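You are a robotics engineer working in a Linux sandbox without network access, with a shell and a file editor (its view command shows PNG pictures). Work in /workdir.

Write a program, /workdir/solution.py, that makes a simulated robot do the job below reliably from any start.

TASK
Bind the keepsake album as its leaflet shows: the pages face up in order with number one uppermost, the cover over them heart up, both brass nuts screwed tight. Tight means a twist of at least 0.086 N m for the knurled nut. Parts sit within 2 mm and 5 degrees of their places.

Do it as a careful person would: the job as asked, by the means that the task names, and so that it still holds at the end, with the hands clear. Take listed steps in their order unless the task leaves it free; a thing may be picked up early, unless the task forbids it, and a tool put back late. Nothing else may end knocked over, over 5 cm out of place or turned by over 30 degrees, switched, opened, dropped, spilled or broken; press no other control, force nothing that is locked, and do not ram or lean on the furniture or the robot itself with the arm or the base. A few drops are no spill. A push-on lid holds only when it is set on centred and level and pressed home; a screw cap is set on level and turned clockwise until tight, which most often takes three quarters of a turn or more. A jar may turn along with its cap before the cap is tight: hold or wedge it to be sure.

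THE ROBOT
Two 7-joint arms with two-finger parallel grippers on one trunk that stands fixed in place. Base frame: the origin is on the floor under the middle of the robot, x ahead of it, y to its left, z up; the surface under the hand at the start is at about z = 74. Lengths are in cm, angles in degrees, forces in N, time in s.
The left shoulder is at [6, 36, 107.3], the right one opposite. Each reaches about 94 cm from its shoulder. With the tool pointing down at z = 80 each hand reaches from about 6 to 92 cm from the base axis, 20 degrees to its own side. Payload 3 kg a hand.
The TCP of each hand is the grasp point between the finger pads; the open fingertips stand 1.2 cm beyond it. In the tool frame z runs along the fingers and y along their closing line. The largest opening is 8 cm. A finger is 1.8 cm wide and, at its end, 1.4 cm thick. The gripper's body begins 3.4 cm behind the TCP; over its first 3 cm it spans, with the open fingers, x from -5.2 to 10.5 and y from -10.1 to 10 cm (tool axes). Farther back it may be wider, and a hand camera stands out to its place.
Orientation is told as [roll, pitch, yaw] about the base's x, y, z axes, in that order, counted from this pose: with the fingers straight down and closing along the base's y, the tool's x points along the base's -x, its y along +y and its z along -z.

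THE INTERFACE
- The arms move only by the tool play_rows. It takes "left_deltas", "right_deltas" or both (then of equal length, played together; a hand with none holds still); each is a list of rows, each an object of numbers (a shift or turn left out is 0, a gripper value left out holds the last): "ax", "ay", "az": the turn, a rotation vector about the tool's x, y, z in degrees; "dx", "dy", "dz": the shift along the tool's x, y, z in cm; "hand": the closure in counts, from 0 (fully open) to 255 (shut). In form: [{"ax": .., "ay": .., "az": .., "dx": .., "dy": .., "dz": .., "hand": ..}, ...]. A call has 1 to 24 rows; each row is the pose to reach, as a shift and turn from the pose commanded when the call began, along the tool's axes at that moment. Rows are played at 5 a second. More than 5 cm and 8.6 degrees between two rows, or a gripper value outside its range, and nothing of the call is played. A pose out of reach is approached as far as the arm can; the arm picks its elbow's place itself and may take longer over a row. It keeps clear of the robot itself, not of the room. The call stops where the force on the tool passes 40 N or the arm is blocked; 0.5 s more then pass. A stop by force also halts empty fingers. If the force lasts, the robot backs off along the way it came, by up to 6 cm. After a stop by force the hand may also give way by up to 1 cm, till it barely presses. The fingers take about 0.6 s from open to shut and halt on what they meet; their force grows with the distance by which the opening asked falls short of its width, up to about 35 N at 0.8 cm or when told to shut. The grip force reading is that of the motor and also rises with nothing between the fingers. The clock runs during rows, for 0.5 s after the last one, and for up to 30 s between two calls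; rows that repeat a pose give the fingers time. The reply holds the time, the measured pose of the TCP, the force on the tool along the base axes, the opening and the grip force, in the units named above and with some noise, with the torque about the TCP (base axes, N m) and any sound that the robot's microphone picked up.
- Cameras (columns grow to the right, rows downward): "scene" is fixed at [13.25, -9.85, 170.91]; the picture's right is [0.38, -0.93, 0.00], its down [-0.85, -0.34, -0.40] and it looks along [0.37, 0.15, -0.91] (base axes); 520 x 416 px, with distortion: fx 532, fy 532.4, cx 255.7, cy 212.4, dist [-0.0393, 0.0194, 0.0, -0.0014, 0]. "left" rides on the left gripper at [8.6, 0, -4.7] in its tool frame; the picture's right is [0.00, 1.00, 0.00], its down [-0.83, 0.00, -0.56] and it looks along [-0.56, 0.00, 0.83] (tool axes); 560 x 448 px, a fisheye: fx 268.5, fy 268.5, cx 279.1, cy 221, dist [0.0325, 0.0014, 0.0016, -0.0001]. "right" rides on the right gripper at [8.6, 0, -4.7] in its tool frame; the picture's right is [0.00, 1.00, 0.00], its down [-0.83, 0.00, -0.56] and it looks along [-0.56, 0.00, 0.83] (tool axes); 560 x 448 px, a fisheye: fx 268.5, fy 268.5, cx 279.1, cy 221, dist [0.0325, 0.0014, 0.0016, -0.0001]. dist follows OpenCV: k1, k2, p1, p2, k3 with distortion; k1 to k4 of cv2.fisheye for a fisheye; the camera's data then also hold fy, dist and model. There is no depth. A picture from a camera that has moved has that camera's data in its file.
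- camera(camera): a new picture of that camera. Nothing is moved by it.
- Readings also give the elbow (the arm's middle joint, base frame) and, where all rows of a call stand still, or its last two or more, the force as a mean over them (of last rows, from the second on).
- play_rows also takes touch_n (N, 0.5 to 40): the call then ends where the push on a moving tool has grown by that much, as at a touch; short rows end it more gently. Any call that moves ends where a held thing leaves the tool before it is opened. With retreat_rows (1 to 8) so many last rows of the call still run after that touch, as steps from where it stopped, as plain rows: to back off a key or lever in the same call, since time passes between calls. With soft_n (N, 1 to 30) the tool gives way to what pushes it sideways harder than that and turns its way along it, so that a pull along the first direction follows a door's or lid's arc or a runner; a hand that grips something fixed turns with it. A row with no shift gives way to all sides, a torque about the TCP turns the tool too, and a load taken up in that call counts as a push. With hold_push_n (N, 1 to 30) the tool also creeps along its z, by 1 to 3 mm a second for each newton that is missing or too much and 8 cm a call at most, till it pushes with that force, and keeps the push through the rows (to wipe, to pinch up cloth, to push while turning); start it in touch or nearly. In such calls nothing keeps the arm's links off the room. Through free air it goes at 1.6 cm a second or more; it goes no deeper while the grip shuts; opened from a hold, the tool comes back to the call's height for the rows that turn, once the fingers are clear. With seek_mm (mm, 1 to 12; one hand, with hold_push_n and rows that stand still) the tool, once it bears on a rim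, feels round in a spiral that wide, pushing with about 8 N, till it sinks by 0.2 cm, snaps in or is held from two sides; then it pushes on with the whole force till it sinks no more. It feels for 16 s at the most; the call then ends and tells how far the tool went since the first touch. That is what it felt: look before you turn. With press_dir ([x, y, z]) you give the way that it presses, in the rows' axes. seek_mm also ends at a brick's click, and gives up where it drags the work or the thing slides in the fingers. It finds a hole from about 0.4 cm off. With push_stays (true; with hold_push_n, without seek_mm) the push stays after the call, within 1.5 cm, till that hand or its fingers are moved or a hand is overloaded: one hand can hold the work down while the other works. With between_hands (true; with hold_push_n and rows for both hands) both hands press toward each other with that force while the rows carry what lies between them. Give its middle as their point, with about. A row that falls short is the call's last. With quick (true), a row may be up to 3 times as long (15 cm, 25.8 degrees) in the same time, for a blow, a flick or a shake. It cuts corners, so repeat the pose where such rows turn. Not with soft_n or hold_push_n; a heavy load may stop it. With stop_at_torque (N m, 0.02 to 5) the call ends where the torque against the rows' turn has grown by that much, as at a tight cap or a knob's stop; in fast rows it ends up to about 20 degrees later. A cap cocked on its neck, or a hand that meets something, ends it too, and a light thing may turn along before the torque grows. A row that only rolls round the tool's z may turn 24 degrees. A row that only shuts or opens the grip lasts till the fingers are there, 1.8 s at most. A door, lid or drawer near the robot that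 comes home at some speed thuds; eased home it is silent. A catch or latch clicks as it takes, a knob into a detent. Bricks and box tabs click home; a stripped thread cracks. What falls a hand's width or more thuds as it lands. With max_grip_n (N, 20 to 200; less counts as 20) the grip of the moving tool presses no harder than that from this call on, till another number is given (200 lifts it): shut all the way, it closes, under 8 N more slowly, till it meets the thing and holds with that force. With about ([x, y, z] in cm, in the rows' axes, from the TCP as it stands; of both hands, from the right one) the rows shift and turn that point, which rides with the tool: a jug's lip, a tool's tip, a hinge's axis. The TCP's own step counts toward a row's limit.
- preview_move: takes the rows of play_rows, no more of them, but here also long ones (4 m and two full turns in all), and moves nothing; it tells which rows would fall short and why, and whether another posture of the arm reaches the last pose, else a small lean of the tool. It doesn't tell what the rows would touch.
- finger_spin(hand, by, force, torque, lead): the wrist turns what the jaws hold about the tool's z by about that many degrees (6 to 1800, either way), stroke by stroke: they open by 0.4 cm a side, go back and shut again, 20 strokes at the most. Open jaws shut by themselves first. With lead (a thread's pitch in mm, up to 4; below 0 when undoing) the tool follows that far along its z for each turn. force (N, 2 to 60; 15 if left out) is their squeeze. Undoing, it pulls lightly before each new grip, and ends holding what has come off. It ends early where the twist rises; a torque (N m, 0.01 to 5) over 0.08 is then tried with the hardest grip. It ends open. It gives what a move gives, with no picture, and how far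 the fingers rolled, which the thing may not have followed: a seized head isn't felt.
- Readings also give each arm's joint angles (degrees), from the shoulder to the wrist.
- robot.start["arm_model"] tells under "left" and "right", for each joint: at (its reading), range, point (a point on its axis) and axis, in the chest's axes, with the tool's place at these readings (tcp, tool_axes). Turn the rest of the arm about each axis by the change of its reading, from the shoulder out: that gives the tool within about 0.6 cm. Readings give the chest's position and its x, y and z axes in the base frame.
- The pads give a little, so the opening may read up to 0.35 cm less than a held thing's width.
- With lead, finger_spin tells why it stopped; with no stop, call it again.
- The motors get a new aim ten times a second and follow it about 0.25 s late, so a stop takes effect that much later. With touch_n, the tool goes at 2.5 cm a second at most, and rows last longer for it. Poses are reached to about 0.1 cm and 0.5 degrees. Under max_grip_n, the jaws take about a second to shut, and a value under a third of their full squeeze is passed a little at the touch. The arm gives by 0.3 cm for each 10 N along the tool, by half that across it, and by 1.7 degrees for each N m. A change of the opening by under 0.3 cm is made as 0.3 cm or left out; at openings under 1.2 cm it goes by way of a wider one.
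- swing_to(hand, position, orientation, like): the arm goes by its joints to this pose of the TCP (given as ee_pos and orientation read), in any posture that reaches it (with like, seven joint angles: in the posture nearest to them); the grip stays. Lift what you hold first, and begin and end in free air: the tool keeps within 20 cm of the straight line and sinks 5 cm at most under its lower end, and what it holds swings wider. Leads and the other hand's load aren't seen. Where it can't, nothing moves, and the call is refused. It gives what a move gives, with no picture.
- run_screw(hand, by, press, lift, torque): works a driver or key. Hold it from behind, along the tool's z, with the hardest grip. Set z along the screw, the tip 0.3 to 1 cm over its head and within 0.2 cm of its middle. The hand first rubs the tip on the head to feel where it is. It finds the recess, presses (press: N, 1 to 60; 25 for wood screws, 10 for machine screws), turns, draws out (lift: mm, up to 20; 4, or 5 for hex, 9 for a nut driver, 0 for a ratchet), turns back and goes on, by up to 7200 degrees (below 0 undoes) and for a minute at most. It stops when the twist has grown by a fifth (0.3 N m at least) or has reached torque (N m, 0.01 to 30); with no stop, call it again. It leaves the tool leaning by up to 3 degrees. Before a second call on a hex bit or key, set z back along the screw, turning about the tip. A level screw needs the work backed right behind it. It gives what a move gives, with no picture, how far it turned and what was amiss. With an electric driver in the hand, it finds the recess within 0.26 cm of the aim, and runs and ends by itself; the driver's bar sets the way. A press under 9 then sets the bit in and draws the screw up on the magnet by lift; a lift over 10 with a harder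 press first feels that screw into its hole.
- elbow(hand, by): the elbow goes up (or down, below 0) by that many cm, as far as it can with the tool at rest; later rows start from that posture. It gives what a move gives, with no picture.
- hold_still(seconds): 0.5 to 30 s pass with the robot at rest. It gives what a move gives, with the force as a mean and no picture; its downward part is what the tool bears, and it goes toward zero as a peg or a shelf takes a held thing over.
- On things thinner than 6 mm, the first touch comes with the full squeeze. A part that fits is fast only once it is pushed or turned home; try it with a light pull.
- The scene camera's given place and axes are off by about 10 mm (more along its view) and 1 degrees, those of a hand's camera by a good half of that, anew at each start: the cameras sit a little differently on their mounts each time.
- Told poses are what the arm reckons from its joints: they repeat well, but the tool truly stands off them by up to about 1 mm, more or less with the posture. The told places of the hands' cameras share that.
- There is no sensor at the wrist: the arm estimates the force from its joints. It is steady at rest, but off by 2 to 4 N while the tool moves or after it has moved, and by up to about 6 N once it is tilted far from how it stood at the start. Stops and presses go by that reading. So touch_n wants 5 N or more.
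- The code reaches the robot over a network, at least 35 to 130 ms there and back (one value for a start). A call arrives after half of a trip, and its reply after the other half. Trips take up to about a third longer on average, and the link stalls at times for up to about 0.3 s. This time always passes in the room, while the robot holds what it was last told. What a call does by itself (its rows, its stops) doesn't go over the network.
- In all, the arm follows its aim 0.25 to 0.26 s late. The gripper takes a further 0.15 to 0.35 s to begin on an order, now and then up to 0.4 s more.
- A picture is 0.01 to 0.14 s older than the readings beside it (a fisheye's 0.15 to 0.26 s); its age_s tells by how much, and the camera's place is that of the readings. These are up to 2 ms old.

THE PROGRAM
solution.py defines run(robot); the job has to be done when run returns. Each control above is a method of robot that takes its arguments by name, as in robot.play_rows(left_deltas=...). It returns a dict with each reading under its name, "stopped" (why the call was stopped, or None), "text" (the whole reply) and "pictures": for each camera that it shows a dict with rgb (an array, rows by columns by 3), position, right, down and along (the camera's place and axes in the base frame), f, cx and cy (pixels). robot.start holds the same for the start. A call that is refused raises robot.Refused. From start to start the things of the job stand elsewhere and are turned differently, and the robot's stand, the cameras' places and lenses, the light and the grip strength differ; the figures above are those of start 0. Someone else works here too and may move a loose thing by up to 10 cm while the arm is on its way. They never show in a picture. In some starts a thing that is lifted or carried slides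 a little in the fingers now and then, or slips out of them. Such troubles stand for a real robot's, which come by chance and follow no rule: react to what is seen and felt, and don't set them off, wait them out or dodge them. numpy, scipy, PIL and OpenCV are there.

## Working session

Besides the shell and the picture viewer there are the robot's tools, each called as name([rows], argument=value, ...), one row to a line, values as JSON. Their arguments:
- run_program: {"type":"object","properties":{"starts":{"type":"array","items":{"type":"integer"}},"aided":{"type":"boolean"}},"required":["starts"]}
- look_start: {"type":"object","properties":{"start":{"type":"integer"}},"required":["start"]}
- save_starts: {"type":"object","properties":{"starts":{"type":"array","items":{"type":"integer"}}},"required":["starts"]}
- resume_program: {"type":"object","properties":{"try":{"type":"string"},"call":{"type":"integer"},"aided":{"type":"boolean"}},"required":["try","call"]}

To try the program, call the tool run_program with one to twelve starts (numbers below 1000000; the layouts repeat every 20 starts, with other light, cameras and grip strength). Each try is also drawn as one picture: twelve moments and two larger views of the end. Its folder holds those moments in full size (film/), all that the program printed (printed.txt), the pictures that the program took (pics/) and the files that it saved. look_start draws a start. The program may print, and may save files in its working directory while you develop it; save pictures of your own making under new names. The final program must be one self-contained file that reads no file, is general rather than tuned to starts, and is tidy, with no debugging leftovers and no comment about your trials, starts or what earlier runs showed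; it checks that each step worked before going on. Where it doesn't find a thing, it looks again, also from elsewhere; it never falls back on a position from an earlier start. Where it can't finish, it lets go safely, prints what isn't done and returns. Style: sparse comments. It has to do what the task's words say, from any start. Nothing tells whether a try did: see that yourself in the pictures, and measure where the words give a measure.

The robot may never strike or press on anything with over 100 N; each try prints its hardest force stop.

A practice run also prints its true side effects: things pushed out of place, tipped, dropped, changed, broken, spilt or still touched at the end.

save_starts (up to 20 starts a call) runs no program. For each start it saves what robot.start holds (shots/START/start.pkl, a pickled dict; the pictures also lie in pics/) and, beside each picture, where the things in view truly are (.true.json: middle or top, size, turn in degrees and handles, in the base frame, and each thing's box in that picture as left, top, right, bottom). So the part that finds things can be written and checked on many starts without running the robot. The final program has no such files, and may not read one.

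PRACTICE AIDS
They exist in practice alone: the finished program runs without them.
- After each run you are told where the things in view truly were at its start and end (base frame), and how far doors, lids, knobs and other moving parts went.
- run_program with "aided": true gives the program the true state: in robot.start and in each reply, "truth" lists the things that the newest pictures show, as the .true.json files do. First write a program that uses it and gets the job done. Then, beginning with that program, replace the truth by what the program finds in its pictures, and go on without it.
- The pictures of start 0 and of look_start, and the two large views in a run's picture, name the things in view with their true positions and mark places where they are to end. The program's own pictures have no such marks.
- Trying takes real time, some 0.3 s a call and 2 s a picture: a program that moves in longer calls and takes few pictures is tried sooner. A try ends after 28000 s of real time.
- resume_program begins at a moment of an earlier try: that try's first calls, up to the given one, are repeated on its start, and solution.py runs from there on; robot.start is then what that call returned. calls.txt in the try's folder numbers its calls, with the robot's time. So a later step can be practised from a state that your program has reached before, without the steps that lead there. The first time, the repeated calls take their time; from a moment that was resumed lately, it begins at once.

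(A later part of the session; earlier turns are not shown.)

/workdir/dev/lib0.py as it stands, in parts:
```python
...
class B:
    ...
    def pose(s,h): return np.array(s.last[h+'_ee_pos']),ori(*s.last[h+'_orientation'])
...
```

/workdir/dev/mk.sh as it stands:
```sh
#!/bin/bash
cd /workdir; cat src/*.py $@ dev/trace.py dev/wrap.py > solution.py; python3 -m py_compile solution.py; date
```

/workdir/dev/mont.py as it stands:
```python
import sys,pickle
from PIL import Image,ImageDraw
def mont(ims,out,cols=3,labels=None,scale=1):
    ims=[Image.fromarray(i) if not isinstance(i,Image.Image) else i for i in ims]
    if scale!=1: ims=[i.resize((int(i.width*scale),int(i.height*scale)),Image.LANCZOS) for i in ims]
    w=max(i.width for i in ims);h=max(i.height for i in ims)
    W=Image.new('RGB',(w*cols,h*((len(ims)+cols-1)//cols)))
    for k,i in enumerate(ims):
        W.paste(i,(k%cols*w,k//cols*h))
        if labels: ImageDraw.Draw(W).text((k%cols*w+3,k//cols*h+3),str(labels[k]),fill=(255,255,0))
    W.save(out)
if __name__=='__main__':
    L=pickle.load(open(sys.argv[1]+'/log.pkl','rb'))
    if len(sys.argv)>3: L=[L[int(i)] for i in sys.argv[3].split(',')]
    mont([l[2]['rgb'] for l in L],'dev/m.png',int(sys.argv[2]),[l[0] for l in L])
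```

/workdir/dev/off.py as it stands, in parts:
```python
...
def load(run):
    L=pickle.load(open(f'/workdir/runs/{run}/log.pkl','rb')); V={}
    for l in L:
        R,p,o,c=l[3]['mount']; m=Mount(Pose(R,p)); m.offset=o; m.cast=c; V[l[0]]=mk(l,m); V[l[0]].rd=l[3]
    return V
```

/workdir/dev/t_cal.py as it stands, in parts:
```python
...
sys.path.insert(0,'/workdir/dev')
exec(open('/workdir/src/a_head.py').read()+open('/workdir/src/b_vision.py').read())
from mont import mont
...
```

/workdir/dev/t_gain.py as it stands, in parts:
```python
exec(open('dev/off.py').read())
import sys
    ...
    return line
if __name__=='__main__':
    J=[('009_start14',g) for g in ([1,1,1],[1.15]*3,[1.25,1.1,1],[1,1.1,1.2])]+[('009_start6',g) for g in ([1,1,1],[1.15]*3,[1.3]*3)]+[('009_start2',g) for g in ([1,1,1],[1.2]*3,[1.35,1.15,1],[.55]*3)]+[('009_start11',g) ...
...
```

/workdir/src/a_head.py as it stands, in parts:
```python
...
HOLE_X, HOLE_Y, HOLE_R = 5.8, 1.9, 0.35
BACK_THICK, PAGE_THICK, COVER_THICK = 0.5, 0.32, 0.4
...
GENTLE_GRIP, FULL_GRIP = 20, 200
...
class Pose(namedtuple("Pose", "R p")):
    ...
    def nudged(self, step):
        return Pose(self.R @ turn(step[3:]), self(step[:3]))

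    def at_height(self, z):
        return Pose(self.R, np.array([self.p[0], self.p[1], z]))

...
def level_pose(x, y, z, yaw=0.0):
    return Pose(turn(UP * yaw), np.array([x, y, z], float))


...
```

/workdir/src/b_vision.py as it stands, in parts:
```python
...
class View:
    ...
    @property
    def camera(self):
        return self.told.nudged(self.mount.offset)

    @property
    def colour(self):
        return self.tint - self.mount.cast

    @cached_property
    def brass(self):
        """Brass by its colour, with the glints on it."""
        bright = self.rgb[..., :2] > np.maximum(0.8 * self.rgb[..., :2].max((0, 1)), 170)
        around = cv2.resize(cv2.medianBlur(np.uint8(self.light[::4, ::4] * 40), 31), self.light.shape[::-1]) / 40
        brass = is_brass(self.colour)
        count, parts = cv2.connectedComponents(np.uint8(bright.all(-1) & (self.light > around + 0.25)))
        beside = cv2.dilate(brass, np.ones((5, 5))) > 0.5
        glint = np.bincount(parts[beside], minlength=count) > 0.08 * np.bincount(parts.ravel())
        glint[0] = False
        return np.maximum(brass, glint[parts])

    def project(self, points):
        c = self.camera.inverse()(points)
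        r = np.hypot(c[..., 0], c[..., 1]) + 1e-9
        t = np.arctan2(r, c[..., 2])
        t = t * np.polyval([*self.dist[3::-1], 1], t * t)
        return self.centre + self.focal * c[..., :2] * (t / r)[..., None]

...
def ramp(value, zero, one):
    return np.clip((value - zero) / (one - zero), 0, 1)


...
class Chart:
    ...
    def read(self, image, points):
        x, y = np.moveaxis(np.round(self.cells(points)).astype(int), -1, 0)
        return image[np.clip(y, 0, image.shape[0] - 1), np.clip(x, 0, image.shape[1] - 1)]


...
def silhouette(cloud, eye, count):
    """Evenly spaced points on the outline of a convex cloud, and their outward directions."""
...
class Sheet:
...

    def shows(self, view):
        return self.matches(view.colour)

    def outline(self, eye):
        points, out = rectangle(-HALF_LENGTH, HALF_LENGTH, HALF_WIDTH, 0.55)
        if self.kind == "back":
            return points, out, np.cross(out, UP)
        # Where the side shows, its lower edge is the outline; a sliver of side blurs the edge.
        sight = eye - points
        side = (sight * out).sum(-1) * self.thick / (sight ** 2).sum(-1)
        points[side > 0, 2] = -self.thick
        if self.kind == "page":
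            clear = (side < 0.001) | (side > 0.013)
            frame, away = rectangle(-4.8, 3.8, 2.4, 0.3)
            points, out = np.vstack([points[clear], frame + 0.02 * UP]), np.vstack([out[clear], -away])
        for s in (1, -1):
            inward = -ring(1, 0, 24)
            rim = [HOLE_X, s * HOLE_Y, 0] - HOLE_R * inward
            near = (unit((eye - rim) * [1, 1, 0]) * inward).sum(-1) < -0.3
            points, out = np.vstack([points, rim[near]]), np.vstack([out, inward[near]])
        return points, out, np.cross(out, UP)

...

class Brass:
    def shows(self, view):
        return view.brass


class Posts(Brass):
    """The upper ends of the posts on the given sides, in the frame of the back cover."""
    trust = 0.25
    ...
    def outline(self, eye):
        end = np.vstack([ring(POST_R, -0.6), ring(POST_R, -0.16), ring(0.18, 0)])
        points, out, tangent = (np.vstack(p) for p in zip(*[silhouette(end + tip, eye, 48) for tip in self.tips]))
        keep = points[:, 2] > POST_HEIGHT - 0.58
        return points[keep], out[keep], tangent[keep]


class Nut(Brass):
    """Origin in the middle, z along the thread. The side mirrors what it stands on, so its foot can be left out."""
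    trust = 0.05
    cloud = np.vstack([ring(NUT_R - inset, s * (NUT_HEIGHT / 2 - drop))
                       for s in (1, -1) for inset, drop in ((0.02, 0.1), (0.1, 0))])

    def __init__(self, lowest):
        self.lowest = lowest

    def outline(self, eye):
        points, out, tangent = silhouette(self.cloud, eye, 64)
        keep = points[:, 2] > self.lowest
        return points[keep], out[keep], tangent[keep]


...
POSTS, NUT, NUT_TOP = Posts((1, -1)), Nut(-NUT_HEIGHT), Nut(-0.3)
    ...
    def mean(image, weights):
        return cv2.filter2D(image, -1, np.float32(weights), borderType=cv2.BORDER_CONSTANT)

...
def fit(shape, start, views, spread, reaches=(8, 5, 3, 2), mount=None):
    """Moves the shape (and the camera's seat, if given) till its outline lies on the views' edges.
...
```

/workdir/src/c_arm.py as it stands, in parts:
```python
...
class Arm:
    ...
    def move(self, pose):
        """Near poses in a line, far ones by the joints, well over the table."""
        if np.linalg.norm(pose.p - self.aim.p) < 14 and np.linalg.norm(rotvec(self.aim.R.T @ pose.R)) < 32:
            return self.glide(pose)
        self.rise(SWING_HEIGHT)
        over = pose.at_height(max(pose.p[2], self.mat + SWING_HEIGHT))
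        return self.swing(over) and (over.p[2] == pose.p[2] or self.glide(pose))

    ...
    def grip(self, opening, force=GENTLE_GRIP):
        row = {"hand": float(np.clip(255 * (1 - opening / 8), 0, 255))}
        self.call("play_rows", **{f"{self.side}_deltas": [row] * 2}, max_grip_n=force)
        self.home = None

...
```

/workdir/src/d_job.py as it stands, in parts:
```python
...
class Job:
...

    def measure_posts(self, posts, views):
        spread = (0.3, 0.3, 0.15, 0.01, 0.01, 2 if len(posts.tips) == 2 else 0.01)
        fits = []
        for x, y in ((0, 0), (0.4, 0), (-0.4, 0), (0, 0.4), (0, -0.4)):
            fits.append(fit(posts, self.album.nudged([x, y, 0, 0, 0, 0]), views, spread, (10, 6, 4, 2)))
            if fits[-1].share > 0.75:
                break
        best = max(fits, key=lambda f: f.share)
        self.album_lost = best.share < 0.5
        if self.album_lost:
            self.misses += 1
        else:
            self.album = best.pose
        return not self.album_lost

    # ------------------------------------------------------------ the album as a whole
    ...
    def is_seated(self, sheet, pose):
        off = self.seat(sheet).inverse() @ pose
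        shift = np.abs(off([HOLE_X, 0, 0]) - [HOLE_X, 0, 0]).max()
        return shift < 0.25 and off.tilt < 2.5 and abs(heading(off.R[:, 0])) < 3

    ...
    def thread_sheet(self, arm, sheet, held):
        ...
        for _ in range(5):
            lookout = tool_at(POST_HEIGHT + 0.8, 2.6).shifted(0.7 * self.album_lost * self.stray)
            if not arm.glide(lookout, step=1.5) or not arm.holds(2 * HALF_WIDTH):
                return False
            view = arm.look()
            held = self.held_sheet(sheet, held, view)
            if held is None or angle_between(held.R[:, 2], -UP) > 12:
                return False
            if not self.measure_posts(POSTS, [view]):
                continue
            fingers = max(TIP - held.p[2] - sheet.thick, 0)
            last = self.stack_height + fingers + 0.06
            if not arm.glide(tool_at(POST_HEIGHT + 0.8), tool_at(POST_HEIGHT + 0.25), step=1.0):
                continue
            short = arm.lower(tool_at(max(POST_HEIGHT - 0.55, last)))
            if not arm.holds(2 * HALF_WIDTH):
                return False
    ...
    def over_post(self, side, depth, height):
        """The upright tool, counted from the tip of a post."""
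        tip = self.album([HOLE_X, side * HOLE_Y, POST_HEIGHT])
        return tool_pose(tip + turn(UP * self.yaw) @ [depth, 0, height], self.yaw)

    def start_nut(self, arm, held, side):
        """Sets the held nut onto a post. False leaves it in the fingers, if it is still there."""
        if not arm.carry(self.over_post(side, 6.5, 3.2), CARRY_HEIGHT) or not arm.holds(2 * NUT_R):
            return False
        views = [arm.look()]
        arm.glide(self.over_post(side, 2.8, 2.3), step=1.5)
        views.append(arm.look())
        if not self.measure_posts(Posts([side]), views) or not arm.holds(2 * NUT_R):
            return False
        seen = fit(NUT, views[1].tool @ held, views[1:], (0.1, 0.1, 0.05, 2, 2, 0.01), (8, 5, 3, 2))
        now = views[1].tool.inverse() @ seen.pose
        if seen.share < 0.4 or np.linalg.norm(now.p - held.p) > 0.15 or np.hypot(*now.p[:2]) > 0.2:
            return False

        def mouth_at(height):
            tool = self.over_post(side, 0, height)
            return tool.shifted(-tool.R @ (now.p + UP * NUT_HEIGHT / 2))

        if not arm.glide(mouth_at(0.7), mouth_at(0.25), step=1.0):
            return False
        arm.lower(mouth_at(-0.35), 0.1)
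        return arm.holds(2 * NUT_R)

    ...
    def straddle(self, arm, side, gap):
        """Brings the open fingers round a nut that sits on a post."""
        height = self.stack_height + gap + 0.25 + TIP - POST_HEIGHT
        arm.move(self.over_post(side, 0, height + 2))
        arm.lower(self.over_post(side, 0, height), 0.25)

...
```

```bash
cd /workdir && for s in 0 8; do echo ---$s; grep -B10 -A3 'start_nut -> False' runs/012_start$s/trace.txt | cut -c1-200; done; echo ---8; grep -B3 -A12 'left the tool' runs/012_start8/trace.txt | cut -c1-200; echo ---13; grep -A14 '> feel_face' runs/012_start13/trace.txt | cut -c1-200; grep -A4 -h 'BEFORE' runs/012_start*/trace.txt | grep -E 'BEFORE|AFTER' | sed 's/ t0//g' | cut -c1-330 | head -8
```

```text
---0
  [239] plan_grasp -> [<[35.09 -0.45 76.39] rf[  0.    0.  179.9]> 3.20] 
  [242] measure_nut -> <[35.1  -0.48 75.54] r[0. 0. 0.]> 
  [242] closed_end -> [ 0. -0.  1.] 
  [242] plan_grasp -> [<[35.1  -0.48 76.39] rf[  0.    0.  179.9]> 3.20] 
  [245] lower -> 0.00 
 [246] pick_nut -> <[-0.03  0.    0.77] rf[   0.1   -0.  -180. ]> d nut[35.0, -0.5, 75.6] y-69.0 t0 d nut[53.4, 0.2, 77.8] y71.0 t0
 [246 t458] > start_nut [left <[-0.03  0.    0.77] rf[   0.1   -0.  -180. ]> -1]
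     fit measure_posts Fit(<[55.32 -5.61 75.44] r[-0.  -0.  89.9]> 0.93)
  [253] measure_posts -> True 
    fit start_nut Fit(<[60.    0.14 79.26] r[ 0.  -0.1 -0.1]> 0.03)
 [253] start_nut -> False d nut[59.9, 0.2, 78.6] y-70.0 t4 d nut[53.4, 0.2, 77.8] y71.0 t0
 [253 t468] > stage_nut [left <[-0.03  0.    0.77] rf[   0.1   -0.  -180. ]>]
  [257] STOP play_rows stopped in row 6 (left hand): the force on the tool changed by as much as was asked; the commanded pose now lies on the row's line, as far along as th
  [258] STOP play_rows stopped in row 4 (left hand): the force on the tool changed by as much as was asked; the commanded pose now lies on the row's line, as far along as th
---8
  [201] plan_grasp -> [<[42.49 -5.9  76.46] rf[  0.    0.  179.6]> 3.20] 
  [204] measure_nut -> <[42.49 -5.91 75.66] r[ 0.  0. -0.]> 
  [204] closed_end -> [ 0. -0.  1.] 
  [204] plan_grasp -> [<[42.49 -5.91 76.46] rf[  0.    0.  179.6]> 3.20] 
  [207] lower -> 0.00 
 [208] pick_nut -> <[-0.   -0.    0.74] rf[   0.2   -0.  -180. ]> d nut[42.5, -5.8, 75.6] y26.0 t0 d nut[33.5, -1.8, 75.5] y-173.0 t0
 [208 t272] > start_nut [left <[-0.   -0.    0.74] rf[   0.2   -0.  -180. ]> 1]
     fit measure_posts Fit(<[50.19  4.28 75.57] r[ 0.  -0.  89.6]> 0.92)
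  [215] measure_posts -> True 
    fit start_nut Fit(<[51.04 10.06 79.14] r[ 0.1  1.7 -0.3]> 1.00)
 [215] start_nut -> False d nut[51.2, 10.1, 78.9] y27.0 t0 d nut[33.5, -1.8, 75.5] y-173.0 t0
 [215 t279] > stage_nut [left <[-0.   -0.    0.74] rf[   0.2   -0.  -180. ]>]
  [219] STOP play_rows stopped in row 8 (left hand): the force on the tool changed by as much as was asked; the commanded pose now lies on the row's line, as far along as th
  [220] STOP play_rows stopped in row 3 (left hand): the force on the tool changed by as much as was asked; the commanded pose now lies on the row's line, as far along as th
---8
  [179] held_sheet -> <[ 0.06 -0.01  0.52] rf[-1.4  0.1  0.2]> cover[50.2, 1.8, 78.6] y-90.0 t1 posts[50.2, 4.3, 76.3] y-90.0 t0
     fit measure_posts Fit(<[50.24  4.23 75.41] r[-0.  -0.  89.6]> 0.78)
  [179] measure_posts -> True 
  [180] STOP play_rows stopped in row 5 (left hand): the held thing left the tool; the commanded pose is now the measured one
 [181] thread_sheet -> False cover[49.9, 4.4, 76.9] y-92.0 t0 posts[50.2, 4.3, 76.3] y-90.0 t0
 [188] locate_sheet -> V cover[49.9, 4.4, 76.9] y-92.0 t0 posts[50.2, 4.3, 76.3] y-90.0 t0
 [188] is_seated -> True cover[49.9, 4.4, 76.9] y-92.0 t0 posts[50.2, 4.3, 76.3] y-90.0 t0
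[188] bind -> None cover[49.9, 4.4, 76.9] y-92.0 t0 posts[50.2, 4.3, 76.3] y-90.0 t0
[188 t245] > fasten [1]
 [193] next_spot -> [42.53 -5.95 75.74] 
 [193 t252] > pick_nut [left [42.53 -5.95 75.74]]
  [201] measure_nut -> <[42.49 -5.9  75.64] r[ 0.  0. -0.]> 
  [201] closed_end -> [ 0. -0.  1.] 
  [201] plan_grasp -> [<[42.49 -5.9  76.46] rf[  0.    0.  179.6]> 3.20] 
  [204] measure_nut -> <[42.49 -5.91 75.66] r[ 0.  0. -0.]> 
  [204] closed_end -> [ 0. -0.  1.] 
---13
  [105 t138] > feel_face [left <[50.13 -3.23 76.18] r[ 0.   0.  90.3]>]
  [108] STOP play_rows stopped in row 11 (left hand): the force on the tool changed by as much as was asked; the commanded pose now lies on the row's line, as far along as t
  [109] STOP play_rows stopped in row 5 (left hand): the force on the tool changed by as much as was asked; the commanded pose now lies on the row's line, as far along as th
   [109] lower -> 0.61 
  [111] feel_face -> <[50.13 -3.23 76.09] r[ 0.   0.  90.3]> d nut[41.1, -17.5, 75.5] y84.0 t0 d nut[61.7, -10.6, 75.5] y18.0 t0
  [113] lower -> 0.00 
 [114] pick_sheet -> <[0.05 0.   0.94] rf[0. 0. 0.]> three[50.1, -3.3, 75.9] y-90.0 t0
     fit held_sheet Fit(<[50.26 -3.23 78.83] r[ 0.1  0.2 90.2]> 0.89)
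  [119] held_sheet -> <[0.02 0.05 0.86] rf[ 0.3 -0.  -0.2]> three[50.2, -3.3, 78.6] y-90.0 t0
     fit measure_posts Fit(<[50.29 -0.57 75.33] r[-0.  -0.  89.8]> 0.72)
     fit measure_posts Fit(<[50.39 -0.   75.5 ] r[-0.  -0.  91.5]> 0.38)
     fit measure_posts Fit(<[50.08 -1.11 75.46] r[-0.  -0.  88.5]> 0.41)
     fit measure_posts Fit(<[49.72 -0.54 75.32] r[-0. -0. 89.]> 0.22)
     fit measure_posts Fit(<[50.52 -0.63 75.19] r[-0.   0.  88.7]> 0.31)
  [119] measure_posts -> True 
--
  [174 t233] > feel_face [right <[50.03 -5.47 76.76] r[ 0.   0.  89.6]>]
  [177] STOP play_rows stopped in row 11 (right hand): the force on the tool changed by as much as was asked; the commanded pose now lies on the row's line, as far along as 
  [178] STOP play_rows stopped in row 4 (right hand): the force on the tool changed by as much as was asked; the commanded pose now lies on the row's line, as far along as t
   [178] lower -> 0.67 
  [180] feel_face -> <[50.03 -5.47 76.73] r[ 0.   0.  89.6]> d nut[41.1, -17.5, 75.5] y84.0 t0 d nut[61.7, -10.6, 75.5] y18.0 t0
  [182] lower -> 0.00 
 [183] pick_sheet -> <[-1.94  0.    0.98] rf[0. 0. 0.]> e one[50.0, -5.5, 76.6] y-90.0 t0
     fit held_sheet Fit(<[50.23 -3.12 78.86] r[ 0.   0.3 89.8]> 0.97)
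  [188] held_sheet -> <[-1.88  0.04  0.95] rf[ 0.3 -0.1 -0.1]> e one[50.2, -3.1, 78.7] y-90.0 t0
     fit measure_posts Fit(<[50.19 -0.57 75.34] r[-0.  -0.  89.1]> 0.89)
  [188] measure_posts -> True 
  [190] lower -> 0.00 
     fit held_sheet Fit(<[50.15 -0.61 77.42] r[-0.1 -0.2 89.2]> 0.98)
  [192] held_sheet -> <[-1.87  0.04  0.94] rf[ 0.3 -0.  -0.1]> e one[50.1, -0.6, 77.2] y-91.0 t0
  [193] lower -> 0.00 
BEFORE  four[55.1, -5.6, 75.6] y-90.0 three[55.3, -5.6, 75.9] y-88.0 e two[55.3, -5.6, 76.2] y-88.0 e one[55.2, -5.6, 76.6] y-90.0 cover[55.1, -5.6, 76.9] y-90.0 d nut[57.0, 0.2, 77.8] y26.0 d nut[53.2, 0.2, 77.8] y71.0 posts[55.2, -5.6, 76.3] y-90.0
BEFORE  four[55.3, -0.6, 75.6] y-90.0 three[55.2, -0.7, 75.9] y-90.0 e two[55.1, -0.7, 76.2] y-90.0 e one[55.3, -0.7, 76.6] y-89.0 cover[55.2, -0.7, 76.9] y-90.0 d nut[53.3, 5.2, 77.8] y-18.0 d nut[57.1, 5.1, 77.8] y69.0 posts[55.2, -0.6, 76.3] y-90.0
BEFORE  four[50.0, -0.6, 75.6] y-91.0 three[50.0, -0.6, 75.9] y-91.0 e two[50.0, -0.7, 76.2] y-91.0 e one[50.0, -0.7, 76.6] y-91.0 cover[50.0, -0.6, 76.9] y-91.0 d nut[52.1, 5.2, 77.8] y178.0 d nut[48.3, 5.2, 77.8] y113.0 posts[50.2, -0.6, 76.3] y-90.0
BEFORE  four[50.2, 4.4, 75.6] y-90.0 three[50.2, 4.4, 75.9] y-90.0 e two[50.2, 4.4, 76.2] y-90.0 e one[49.9, 4.3, 76.6] y-92.0 cover[49.9, 4.4, 76.9] y-92.0 d nut[48.3, 10.2, 77.8] y172.0 d nut[52.1, 10.1, 77.8] y-9.0 posts[50.2, 4.3, 76.3] y-90.0
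BEFORE  four[50.2, 4.3, 75.6] y-90.0 three[50.2, 4.3, 75.9] y-90.0 e two[50.0, 4.4, 76.2] y-91.0 e one[50.0, 4.4, 76.6] y-91.0 cover[50.1, 4.3, 76.9] y-91.0 d nut[48.2, 10.2, 77.8] y67.0 d nut[52.0, 10.2, 77.8] y-159.0 posts[50.1, 4.4, 76.3] y-90.0
BEFORE  four[50.2, 4.5, 75.6] y-90.0 three[50.4, 4.4, 75.9] y-89.0 e two[50.3, 4.4, 76.2] y-89.0 e one[50.3, 4.4, 76.6] y-89.0 cover[50.2, 4.4, 76.9] y-89.0 d nut[52.1, 10.2, 77.8] y-74.0 d nut[48.3, 10.2, 77.8] y-32.0 posts[50.2, 4.4, 76.3] y-90.0
BEFORE  four[55.4, -5.6, 75.6] y-89.0 three[55.3, -5.6, 75.9] y-89.0 e two[55.3, -5.6, 76.2] y-89.0 e one[55.3, -5.6, 76.6] y-89.0 cover[55.2, -5.6, 76.9] y-89.0 d nut[53.3, 0.2, 77.8] y84.0 d nut[57.1, 0.2, 77.8] y-125.0 posts[55.2, -5.6, 76.3] y-90.0
BEFORE  four[50.2, -0.6, 75.6] y-91.0 three[50.2, -0.6, 75.9] y-91.0 e two[50.0, -0.6, 76.2] y-92.0 e one[50.2, -0.7, 76.6] y-90.0 cover[50.2, -0.7, 76.9] y-90.0 d nut[52.1, 5.2, 77.8] y128.0 d nut[48.3, 5.2, 77.8] y58.0 posts[50.2, -0.6, 76.3] y-90.0
```

```bash
cd /workdir && grep -h -B1 -A0 'measure_posts ->' runs/012_start*/trace.txt >/dev/null; for f in runs/012_start*/trace.txt runs/009_start*/printed.txt; do python3 - $f <<'E'
import sys,re
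cur='';best=[];out=[]
for l in open(sys.argv[1]):
    m=re.search(r'> (bind|fasten) \[(.*)\]',l)
    if m: cur=m.group(2)[-5:]
    m=re.search(r'fit measure_posts Fit\(<\[\s*(\S+)\s+(\S+)\s+(\S+)\s*\].*> (\S+)\)',l)
    if m: best.append((float(m.group(4)),float(m.group(3))))
    if 'measure_posts ->' in l and best: out.append('%s %.2f/%.2f'%(cur,*max(best))); best=[]
print(sys.argv[1][5:16],' | '.join(out))
E
done; python3 - <<'E'
exec(open('dev/off.py').read())
ims=[]
for r,k in (('012_start10',152),('012_start13',119),('012_start9',166)):
    V=load(r); v=V[k]; t=[t for t in v.rd['truth'] if 'back' in t['name']]
    c={'012_start10':(55.2,-0.6),'012_start13':(50.2,-0.6),'012_start9':(50.2,4.4)}[r]
    P=level_pose(c[0]+.03,c[1],75.42,90)
    ims.append(np.uint8(v.rgb)[:250,100:460].repeat(2,0).repeat(2,1))
    ims.append(np.uint8(np.dstack([v.brass]*3)*255)[:250,100:460].repeat(2,0).repeat(2,1))
mont(ims,'dev/o.png',2)
E
```

```text
012_start0/  four 0.84/75.30 | three 0.81/75.32 | e two 0.79/75.33 | e one 0.81/75.38 | cover 0.76/75.33 | 1 0.88/75.41 | -1 0.93/75.44 | -1 1.00/75.44
012_start10  four 0.81/75.29 | three 0.72/75.32 | e two 0.84/75.45 | e one 0.58/75.79 | e one 0.58/75.58 | e one 0.61/75.79 | e one 0.62/75.53 | cover 0.79/75.34 | 1 0.88/75.50 | -1 0.90/75.42
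012_start13  four 0.74/75.28 | three 0.72/75.33 | e two 0.66/75.35 | e one 0.89/75.34 | cover 0.73/75.33 | 1 0.90/75.50 | -1 0.97/75.51
012_start15  four 0.83/75.40 | three 0.69/75.30 | e two 0.83/75.44 | e one 0.89/75.38 | cover 0.76/75.30 | 1 0.90/75.52 | -1 0.75/75.51
012_start17  four 0.76/75.31 | three 0.74/75.38 | e two 0.88/75.38 | e one 0.88/75.29 | cover 0.93/75.37 | 1 0.98/75.44 | -1 0.90/75.49
012_start19  four 0.79/75.29 | three 0.76/75.25 | e two 0.86/75.36 | e one 0.88/75.30 | cover 0.75/75.26 | 1 0.90/75.40 | -1 0.92/75.42
012_start3/  four 0.72/75.24 | three 0.71/75.38 | e two 0.95/75.44 | e one 0.60/75.50 | cover 0.78/75.39 | 1 0.76/75.52 | -1 0.93/75.48
012_start4/  four 0.88/75.39 | three 0.81/75.29 | e two 0.96/75.43 | e one 0.98/75.45 | cover 0.69/75.30 | 1 0.97/75.46 | -1 0.88/75.49
012_start5/  four 0.81/75.40 | three 0.75/75.26 | e two 0.90/75.36 | e one 0.91/75.38 | cover 0.79/75.30 | 1 0.88/75.40 | -1 0.92/75.41
012_start6/  four 0.71/75.28 | three 0.71/75.30 | e two 0.77/75.44 | e one 0.90/75.30 | cover 0.81/75.33 | 1 0.93/75.44 | -1 0.90/75.49
012_start8/  four 0.79/75.26 | three 0.83/75.48 | e two 0.98/75.44 | e one 0.91/75.23 | cover 0.78/75.41 | 1 0.92/75.57 | 1 0.68/75.62 | -1 0.65/75.59
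012_start9/  four 0.84/75.31 | three 0.72/75.29 | e two 0.93/75.45 | e one 0.88/75.31 | cover 0.82/75.29 | 1 0.95/75.52 | -1 0.84/75.57
009_start1/  four 0.85/75.22 | three 0.70/75.35 | e two 0.83/75.39 | e one 0.90/75.23 | cover 0.80/75.33 | 1 0.92/75.50 | -1 0.80/75.55
009_start11  four 0.81/75.23 | three 0.72/75.34 | e two 0.92/75.43 | e one 0.86/75.23 | cover 0.85/75.39 | 1 0.98/75.54 | -1 0.95/75.50
009_start12  four 0.83/75.31 | three 0.79/75.20 | three 0.72/75.19 | three 0.75/75.16 | three 0.65/75.21 | e two 0.81/75.35 | e one 0.91/75.34 | cover 0.77/75.27 | 1 0.91/75.40 | -1 0.79/75.39
009_start14  four 0.70/75.29 | three 0.69/75.27 | e two 0.78/75.30 | e one 0.88/75.29 | cover 0.75/75.26 | 1 0.98/75.46 | -1 0.86/75.45
009_start16  four 0.84/75.30 | three 0.88/75.36 | e two 1.00/75.36 | e one 0.91/75.31 | cover 0.97/75.33 | 1 1.00/75.50 | -1 0.90/75.39
009_start17  four 0.79/75.36 | three 0.81/75.40 | e two 0.96/75.44 | e one 0.90/75.34 | cover 0.75/75.30 | 1 0.93/75.52 | -1 0.93/75.50
009_start18  four 0.93/75.40 | three 0.76/75.33 | e two 0.81/75.36 | e one 0.97/75.45 | cover 0.78/75.34 | 1 0.90/75.40 | -1 0.86/75.50
009_start2/  four 0.81/75.36 | three 0.72/75.35 | e two 0.91/75.36 | e one 0.86/75.34 | cover 0.81/75.31 | 1 0.86/75.44 | -1 0.93/75.37
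009_start3/  four 0.74/75.31 | three 0.75/75.33 | e two 0.88/75.42 | e one 0.81/75.31 | cover 0.83/75.36 | 1 0.80/75.55 | -1 0.88/75.46
009_start4/  four 0.40/75.55
009_start6/  four 0.72/75.31 | three 0.86/75.39 | e two 0.82/75.33 | e one 0.88/75.32 | cover 0.80/75.25 | 1 0.90/75.47 | -1 0.85/75.49
009_start7/  four 0.80/75.30 | three 0.72/75.22 | e two 0.71/75.31 | e one 0.62/75.42 | cover 0.79/75.22 | 1 0.86/75.37 | -1 0.76/75.41
```

View /workdir/dev/o.png

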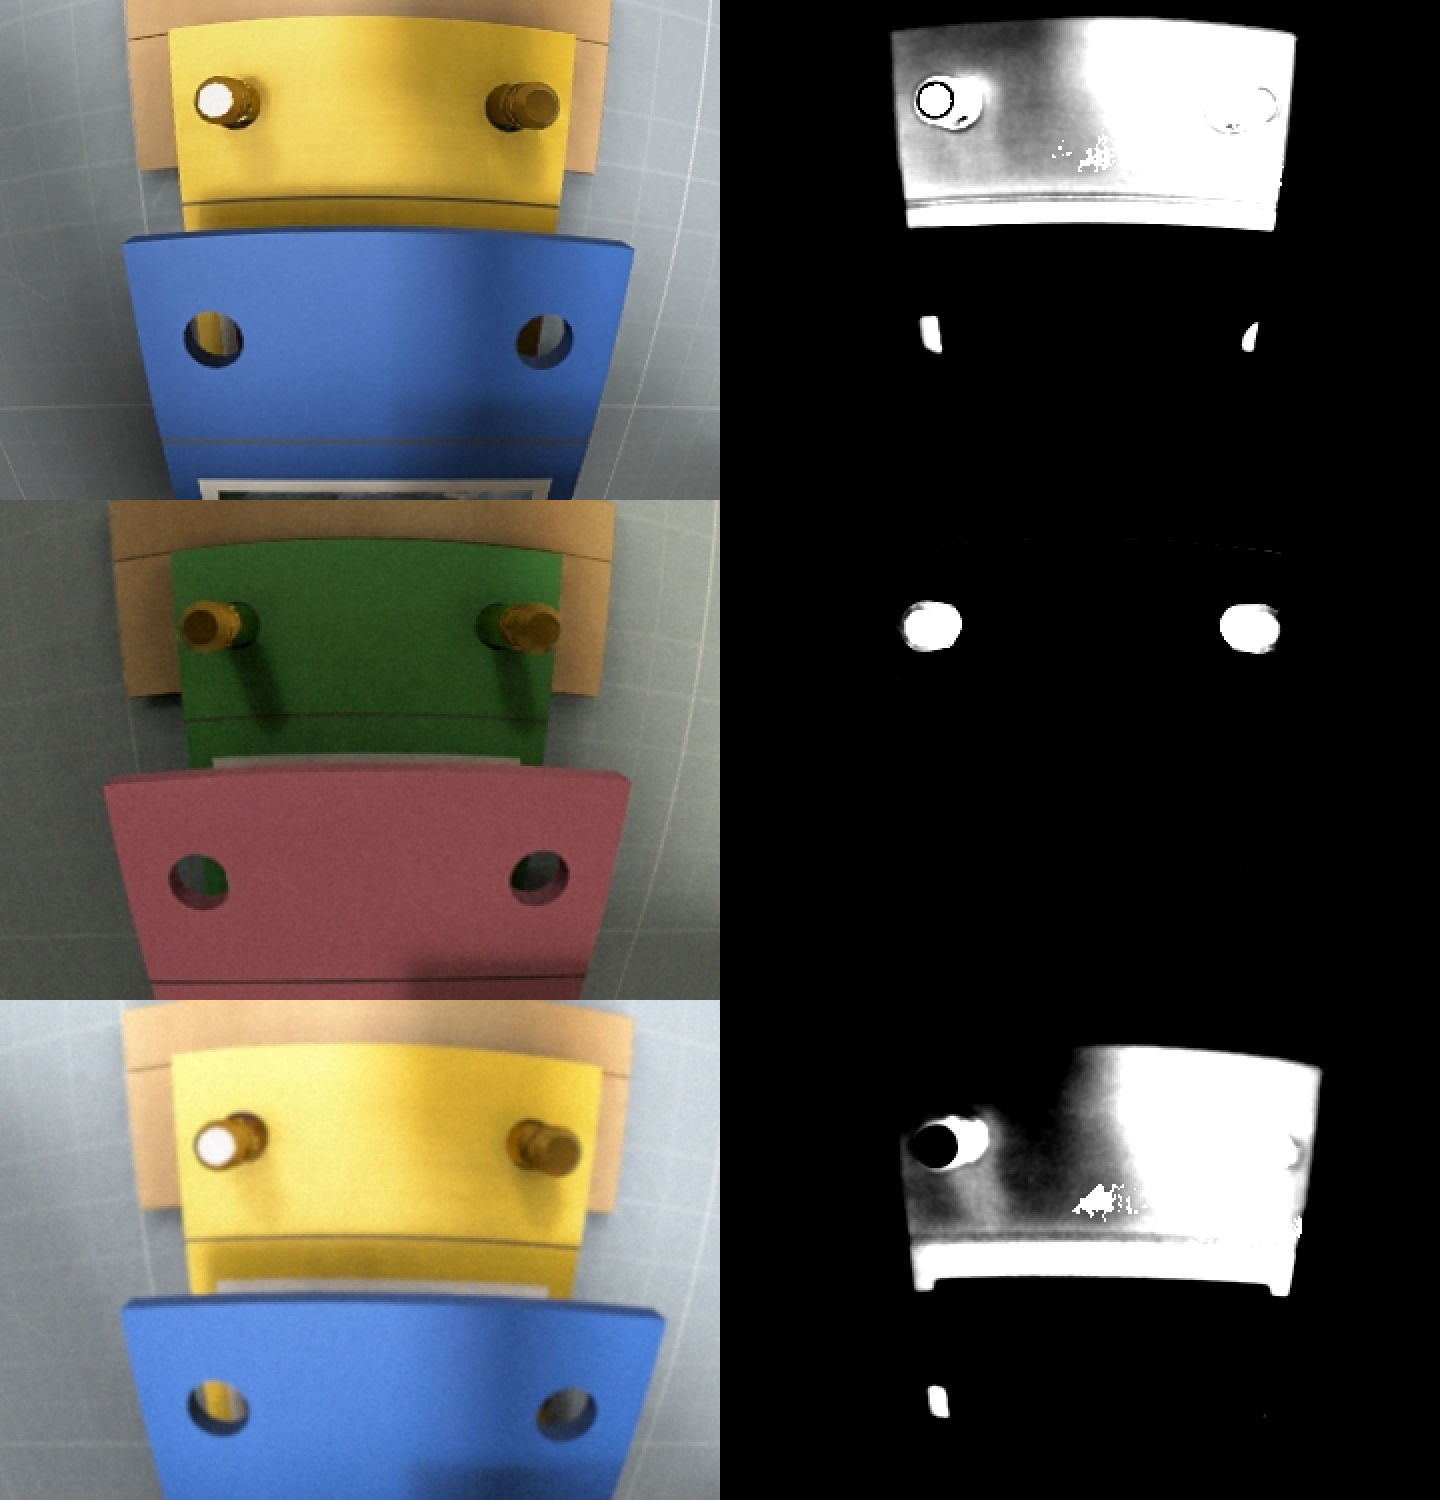

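```bash
cd /workdir && cat > dev/t_posts.py <<'E'
exec(open('dev/off.py').read())
import re,os,sys
from multiprocessing import Pool
def one(r):
    f=f'runs/{r}/trace.txt'; f=f if os.path.exists(f) else f'runs/{r}/printed.txt'
    V=load(r); ks=sorted(V); out=[]; cur=''
    for l in open(f):
        m=re.search(r'> (bind|fasten) \[(.*)\]',l)
        if m: cur=m.group(2)[-5:]
        m=re.search(r'\[(\d+)\] measure_posts ->',l)
        if not m: continue
        k=int(m.group(1)); T=[t for j in ks if j<=k for t in V[j].rd['truth'] if 'back' in t['name']][-1]
        if T['tilt']>1: continue
        P=level_pose(*T['centre'][:2],75.45,90)
        single=cur in('1','-1')
        views=[V[ks[ks.index(k)-1]],V[k]] if single else [V[k]]
        posts=Posts([int(cur)]) if single else POSTS
        res=[fit(posts,P.nudged([*d,0,0,0,0]),views,(0.3,0.3,0.15,.01,.01,.01 if single else 2),(10,6,4,2)) for d in ((.1,.1),(-.1,-.1),(.1,-.1))]
        tips=np.array([f.pose(posts.tips) for f in res]); err=tips.mean(1)-P(posts.tips).mean(0)
        out.append((r,k,cur,min(f.share for f in res),np.ptp(tips,axis=0)[:,:2].max(),*err.mean(0),np.abs(err[:,2]).max()))
    return out
if __name__=='__main__':
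    R=[os.path.basename(x) for x in sorted(glob.glob('runs/009*')+glob.glob('runs/012*'))]
    with Pool(2) as P: O=sum(P.map(one,R),[])
    for c in (' four','three','e two','e one','cover','1','-1'):
        a=np.array([o[3:] for o in O if o[2]==c])
        print(c,len(a),'share min/p10/med',np.percentile(a[:,0],[0,10,50]),'scatter p90/max',np.percentile(a[:,1],[90,100]),'err mean',a[:,2:5].mean(0),'sd',a[:,2:5].std(0),'zmax %.2f'%a[:,5].max())
E
python3 dev/t_posts.py
python3 - <<'E'
p='src/b_vision.py'; s=open(p).read()
a='''    def project(self, points):
'''
b='''    @cached_property
    def stands_out(self):
        around = np.float32(cv2.medianBlur(np.uint8(self.rgb), 61))
        return ramp(np.linalg.norm(np.log((self.rgb + 8) / (around + 8)), axis=-1), 0.2, 0.45)

'''
s=s.replace(a,b+a,1)
a='''class Brass:
    def shows(self, view):
        return view.brass


class Posts(Brass):
'''
s=s.replace(a,'class Posts:\n')
a='''    def outline(self, eye):
        end = np.vstack'''
s=s.replace(a,'''    def shows(self, view):
        """By colour alone the yellow page would pass for brass."""
        return view.brass * view.stands_out

'''+a)
s=s.replace('class Nut(Brass):','class Nut:')
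a='''    def outline(self, eye):
        points, out, tangent = silhouette(self.cloud'''
s=s.replace(a,'''    def shows(self, view):
        return view.brass

'''+a)
open(p,'w').write(s)
E
python3 dev/t_posts.py; grep -h -B1 'find_album -> ' runs/012*/trace.txt | grep -c fit;  for f in runs/012*/trace.txt; do grep -E 'fit find_album|calibrate -> Fit' $f | sed -E 's/.*(find_album|calibrate).*<\[ *\S+ +\S+ +(\S+) *\].*> (\S+)\).*/\2\/\3/' | tr '\n' ' '; echo; done
```

```text
 four 24 share min/p10/med [0.21 0.71 0.79] scatter p90/max [0.   0.56] err mean [ 0.05  0.02 -0.14] sd [0.04 0.04 0.05] zmax 0.23
three 26 share min/p10/med [0.65 0.68 0.72] scatter p90/max [0.   0.01] err mean [ 0.03 -0.04 -0.13] sd [0.05 0.05 0.07] zmax 0.28
e two 23 share min/p10/med [0.64 0.76 0.84] scatter p90/max [0.   0.01] err mean [ 0.02 -0.04 -0.06] sd [0.05 0.05 0.05] zmax 0.14
e one 26 share min/p10/med [0.42 0.51 0.59] scatter p90/max [0.24 0.33] err mean [ 0.09  0.   -0.01] sd [0.04 0.04 0.1 ] zmax 0.40
cover 23 share min/p10/med [0.58 0.69 0.79] scatter p90/max [0.01 0.18] err mean [ 0.01 -0.05 -0.12] sd [0.06 0.05 0.06] zmax 0.32
1 24 share min/p10/med [0.67 0.79 0.9 ] scatter p90/max [0.01 0.01] err mean [ 0.01 -0.01  0.04] sd [0.06 0.05 0.06] zmax 0.16
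-1 24 share min/p10/med [0.57 0.77 0.9 ] scatter p90/max [0.   0.03] err mean [ 0.03 -0.03  0.01] sd [0.06 0.04 0.05] zmax 0.11
 four 24 share min/p10/med [0.21 0.71 0.78] scatter p90/max [0.   0.56] err mean [ 0.05  0.02 -0.14] sd [0.04 0.04 0.05] zmax 0.23
three 26 share min/p10/med [0.67 0.67 0.72] scatter p90/max [0. 0.] err mean [ 0.03 -0.04 -0.13] sd [0.05 0.05 0.07] zmax 0.28
e two 23 share min/p10/med [0.63 0.75 0.84] scatter p90/max [0.   0.01] err mean [ 0.02 -0.04 -0.06] sd [0.05 0.05 0.05] zmax 0.14
e one 26 share min/p10/med [0.67 0.83 0.88] scatter p90/max [0.01 0.08] err mean [ 0.05  0.   -0.12] sd [0.06 0.04 0.07] zmax 0.24
cover 23 share min/p10/med [0.58 0.69 0.79] scatter p90/max [0.01 0.18] err mean [ 0.01 -0.05 -0.12] sd [0.06 0.05 0.06] zmax 0.32
1 24 share min/p10/med [0.67 0.79 0.9 ] scatter p90/max [0.01 0.01] err mean [ 0.01 -0.01  0.04] sd [0.06 0.05 0.06] zmax 0.16
-1 24 share min/p10/med [0.57 0.77 0.9 ] scatter p90/max [0.   0.03] err mean [ 0.03 -0.03  0.01] sd [0.06 0.04 0.05] zmax 0.11
12
76.21/0.94 75.37/0.87 76.29/0.89 
76.2/0.92 75.39/0.76 76.31/0.90 
76.24/0.96 75.41/0.83 76.32/0.90 
76.28/0.98 75.46/0.80 76.28/0.90 
76.22/0.98 75.39/0.76 76.28/0.83 
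76.19/0.96 75.33/0.80 76.23/0.90 
76.19/0.96 75.34/0.85 76.31/0.94 
76.23/0.97 75.4/0.86 76.27/0.82 
76.27/0.95 75.43/0.92 76.26/0.90 
76.21/0.96 75.36/0.82 76.28/0.90 
76.14/0.96 75.29/0.92 76.36/0.83 
76.22/0.94 75.38/0.81 76.3/0.89 
```

```bash
cd /workdir && python3 - <<'E'
p='src/d_job.py'; s=open(p).read()
def rep(a,b,n=1):
    global s
    assert s.count(a)==n,(s.count(a),a)
    s=s.replace(a,b)
rep('def measure_posts(self, posts, views):','def measure_posts(self, arm, posts, views):')
rep('self.measure_posts(POSTS, [view])','self.measure_posts(arm, POSTS, [view])')
rep('self.measure_posts(Posts([side]), views)','self.measure_posts(arm, Posts([side]), views)')
rep('''        else:
            self.album = best.pose
        return not''','''        else:
            self.album = best.pose.at_height(arm.mat + BACK_THICK)
        return not''')
rep("            if fits[-1].share > 0.75:\n                break\n        best = max(fits","            if fits[-1].share > 0.65:\n                break\n        best = max(fits")
rep('''        shift = np.abs(off([HOLE_X, 0, 0]) - [HOLE_X, 0, 0]).max()
        return shift < 0.25 and''','''        shift = np.abs(off([HOLE_X, 0, 0]) - [HOLE_X, 0, 0])
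        return (shift < [0.25, 0.25, 0.35]).all() and''')
rep('''        arm.move(self.over_post(side, 0, height + 2))
''','''        arm.grip(3.2, FULL_GRIP)
        arm.move(self.over_post(side, 0, height + 2))
''')
open(p,'w').write(s)
E
dev/mk.sh; grep -h -A4 '> spin' runs/012*/trace.txt | grep -E '> spin|spin ->|STOP' | sed -E 's/\[[0-9]+( t[0-9]+)?\]//; s/d nut.*//' | sort | uniq -c | sort -rn | head; grep -h 'nut_gap ->' runs/012*/trace.txt | awk '{print $4}' | tr '\n' ' '; grep -h -A14 '> screw' runs/012_start0/trace.txt | cut -c1-260 | head -40
```

```text
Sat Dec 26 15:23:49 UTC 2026
     48    > spin [left 1080 0.12]
     46    spin -> False 
     26    spin -> True 
     26    STOP finger_spin the twist at the wrist rose to the torque asked for
     24    > spin [left 40 0.16]
0.10 0.07 0.01 0.13 0.07 0.01 0.01 -0.01 0.09 0.04 0.08 0.04 0.06 0.07 0.02 -0.08 0.13 0.10 0.12 -0.01 0.01 -0.04 0.03 -0.03  [219 t300] > screw [left 1]
  [219 t300] > spin [left 1080 0.12]
    ['fingers rolled: 1080.0', 'strokes: 7']
  [220] spin -> False d nut[35.0, -0.5, 75.5] y-69.0 t0 d nut[53.2, 0.3, 78.0] y-30.0 t0
  [220 t363] > spin [left 1080 0.12]
  [221] STOP finger_spin the twist at the wrist rose to the torque asked for
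    ['fingers rolled: 582.0', 'strokes: 5']
  [221] spin -> True d nut[35.0, -0.5, 75.5] y-69.0 t0 d nut[53.4, 0.2, 77.8] y74.0 t0
  [221 t412] > spin [left 40 0.16]
    ['fingers rolled: 40.0', 'strokes: 2']
  [222] spin -> False d nut[35.0, -0.5, 75.5] y-69.0 t0 d nut[53.4, 0.2, 77.8] y71.0 t0
     fit nut_gap Fit(<[53.37  0.25 77.84] r[1.  0.2 0. ]> 0.85)
     fit nut_gap Fit(<[53.37  0.25 77.85] r[1.  0.3 0. ]> 0.85)
  [232] nut_gap -> 0.10 d nut[35.0, -0.5, 75.5] y-69.0 t0 d nut[53.4, 0.2, 77.8] y71.0 t0
 [232] screw -> True d nut[35.0, -0.5, 75.5] y-69.0 t0 d nut[53.4, 0.2, 77.8] y71.0 t0
--
 [284 t510] > screw [left -1]
  [284 t510] > spin [left 1080 0.12]
    ['fingers rolled: 1080.0', 'strokes: 7']
  [285] spin -> False d nut[57.0, 0.2, 77.9] y-70.0 t0 d nut[53.2, 0.2, 77.8] y71.0 t0
  [285 t573] > spin [left 1080 0.12]
  [286] STOP finger_spin the twist at the wrist rose to the torque asked for
    ['fingers rolled: 579.0', 'strokes: 5']
  [286] spin -> True d nut[57.0, 0.2, 77.8] y30.0 t0 d nut[53.2, 0.2, 77.8] y71.0 t0
  [286 t621] > spin [left 40 0.16]
    ['fingers rolled: 40.0', 'strokes: 1']
  [287] spin -> False d nut[57.1, 0.2, 77.8] y25.0 t0 d nut[53.3, 0.2, 77.8] y71.0 t0
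     fit nut_gap Fit(<[57.04  0.24 77.84] r[ 1.  -0.3  0. ]> 0.77)
     fit nut_gap Fit(<[57.04  0.24 77.84] r[ 0.8 -0.1 -0. ]> 0.78)
  [297] nut_gap -> 0.07 d nut[57.0, 0.2, 77.8] y26.0 t0 d nut[53.2, 0.2, 77.8] y71.0 t0
 [297] screw -> True d nut[57.0, 0.2, 77.8] y26.0 t0 d nut[53.2, 0.2, 77.8] y71.0 t0
```

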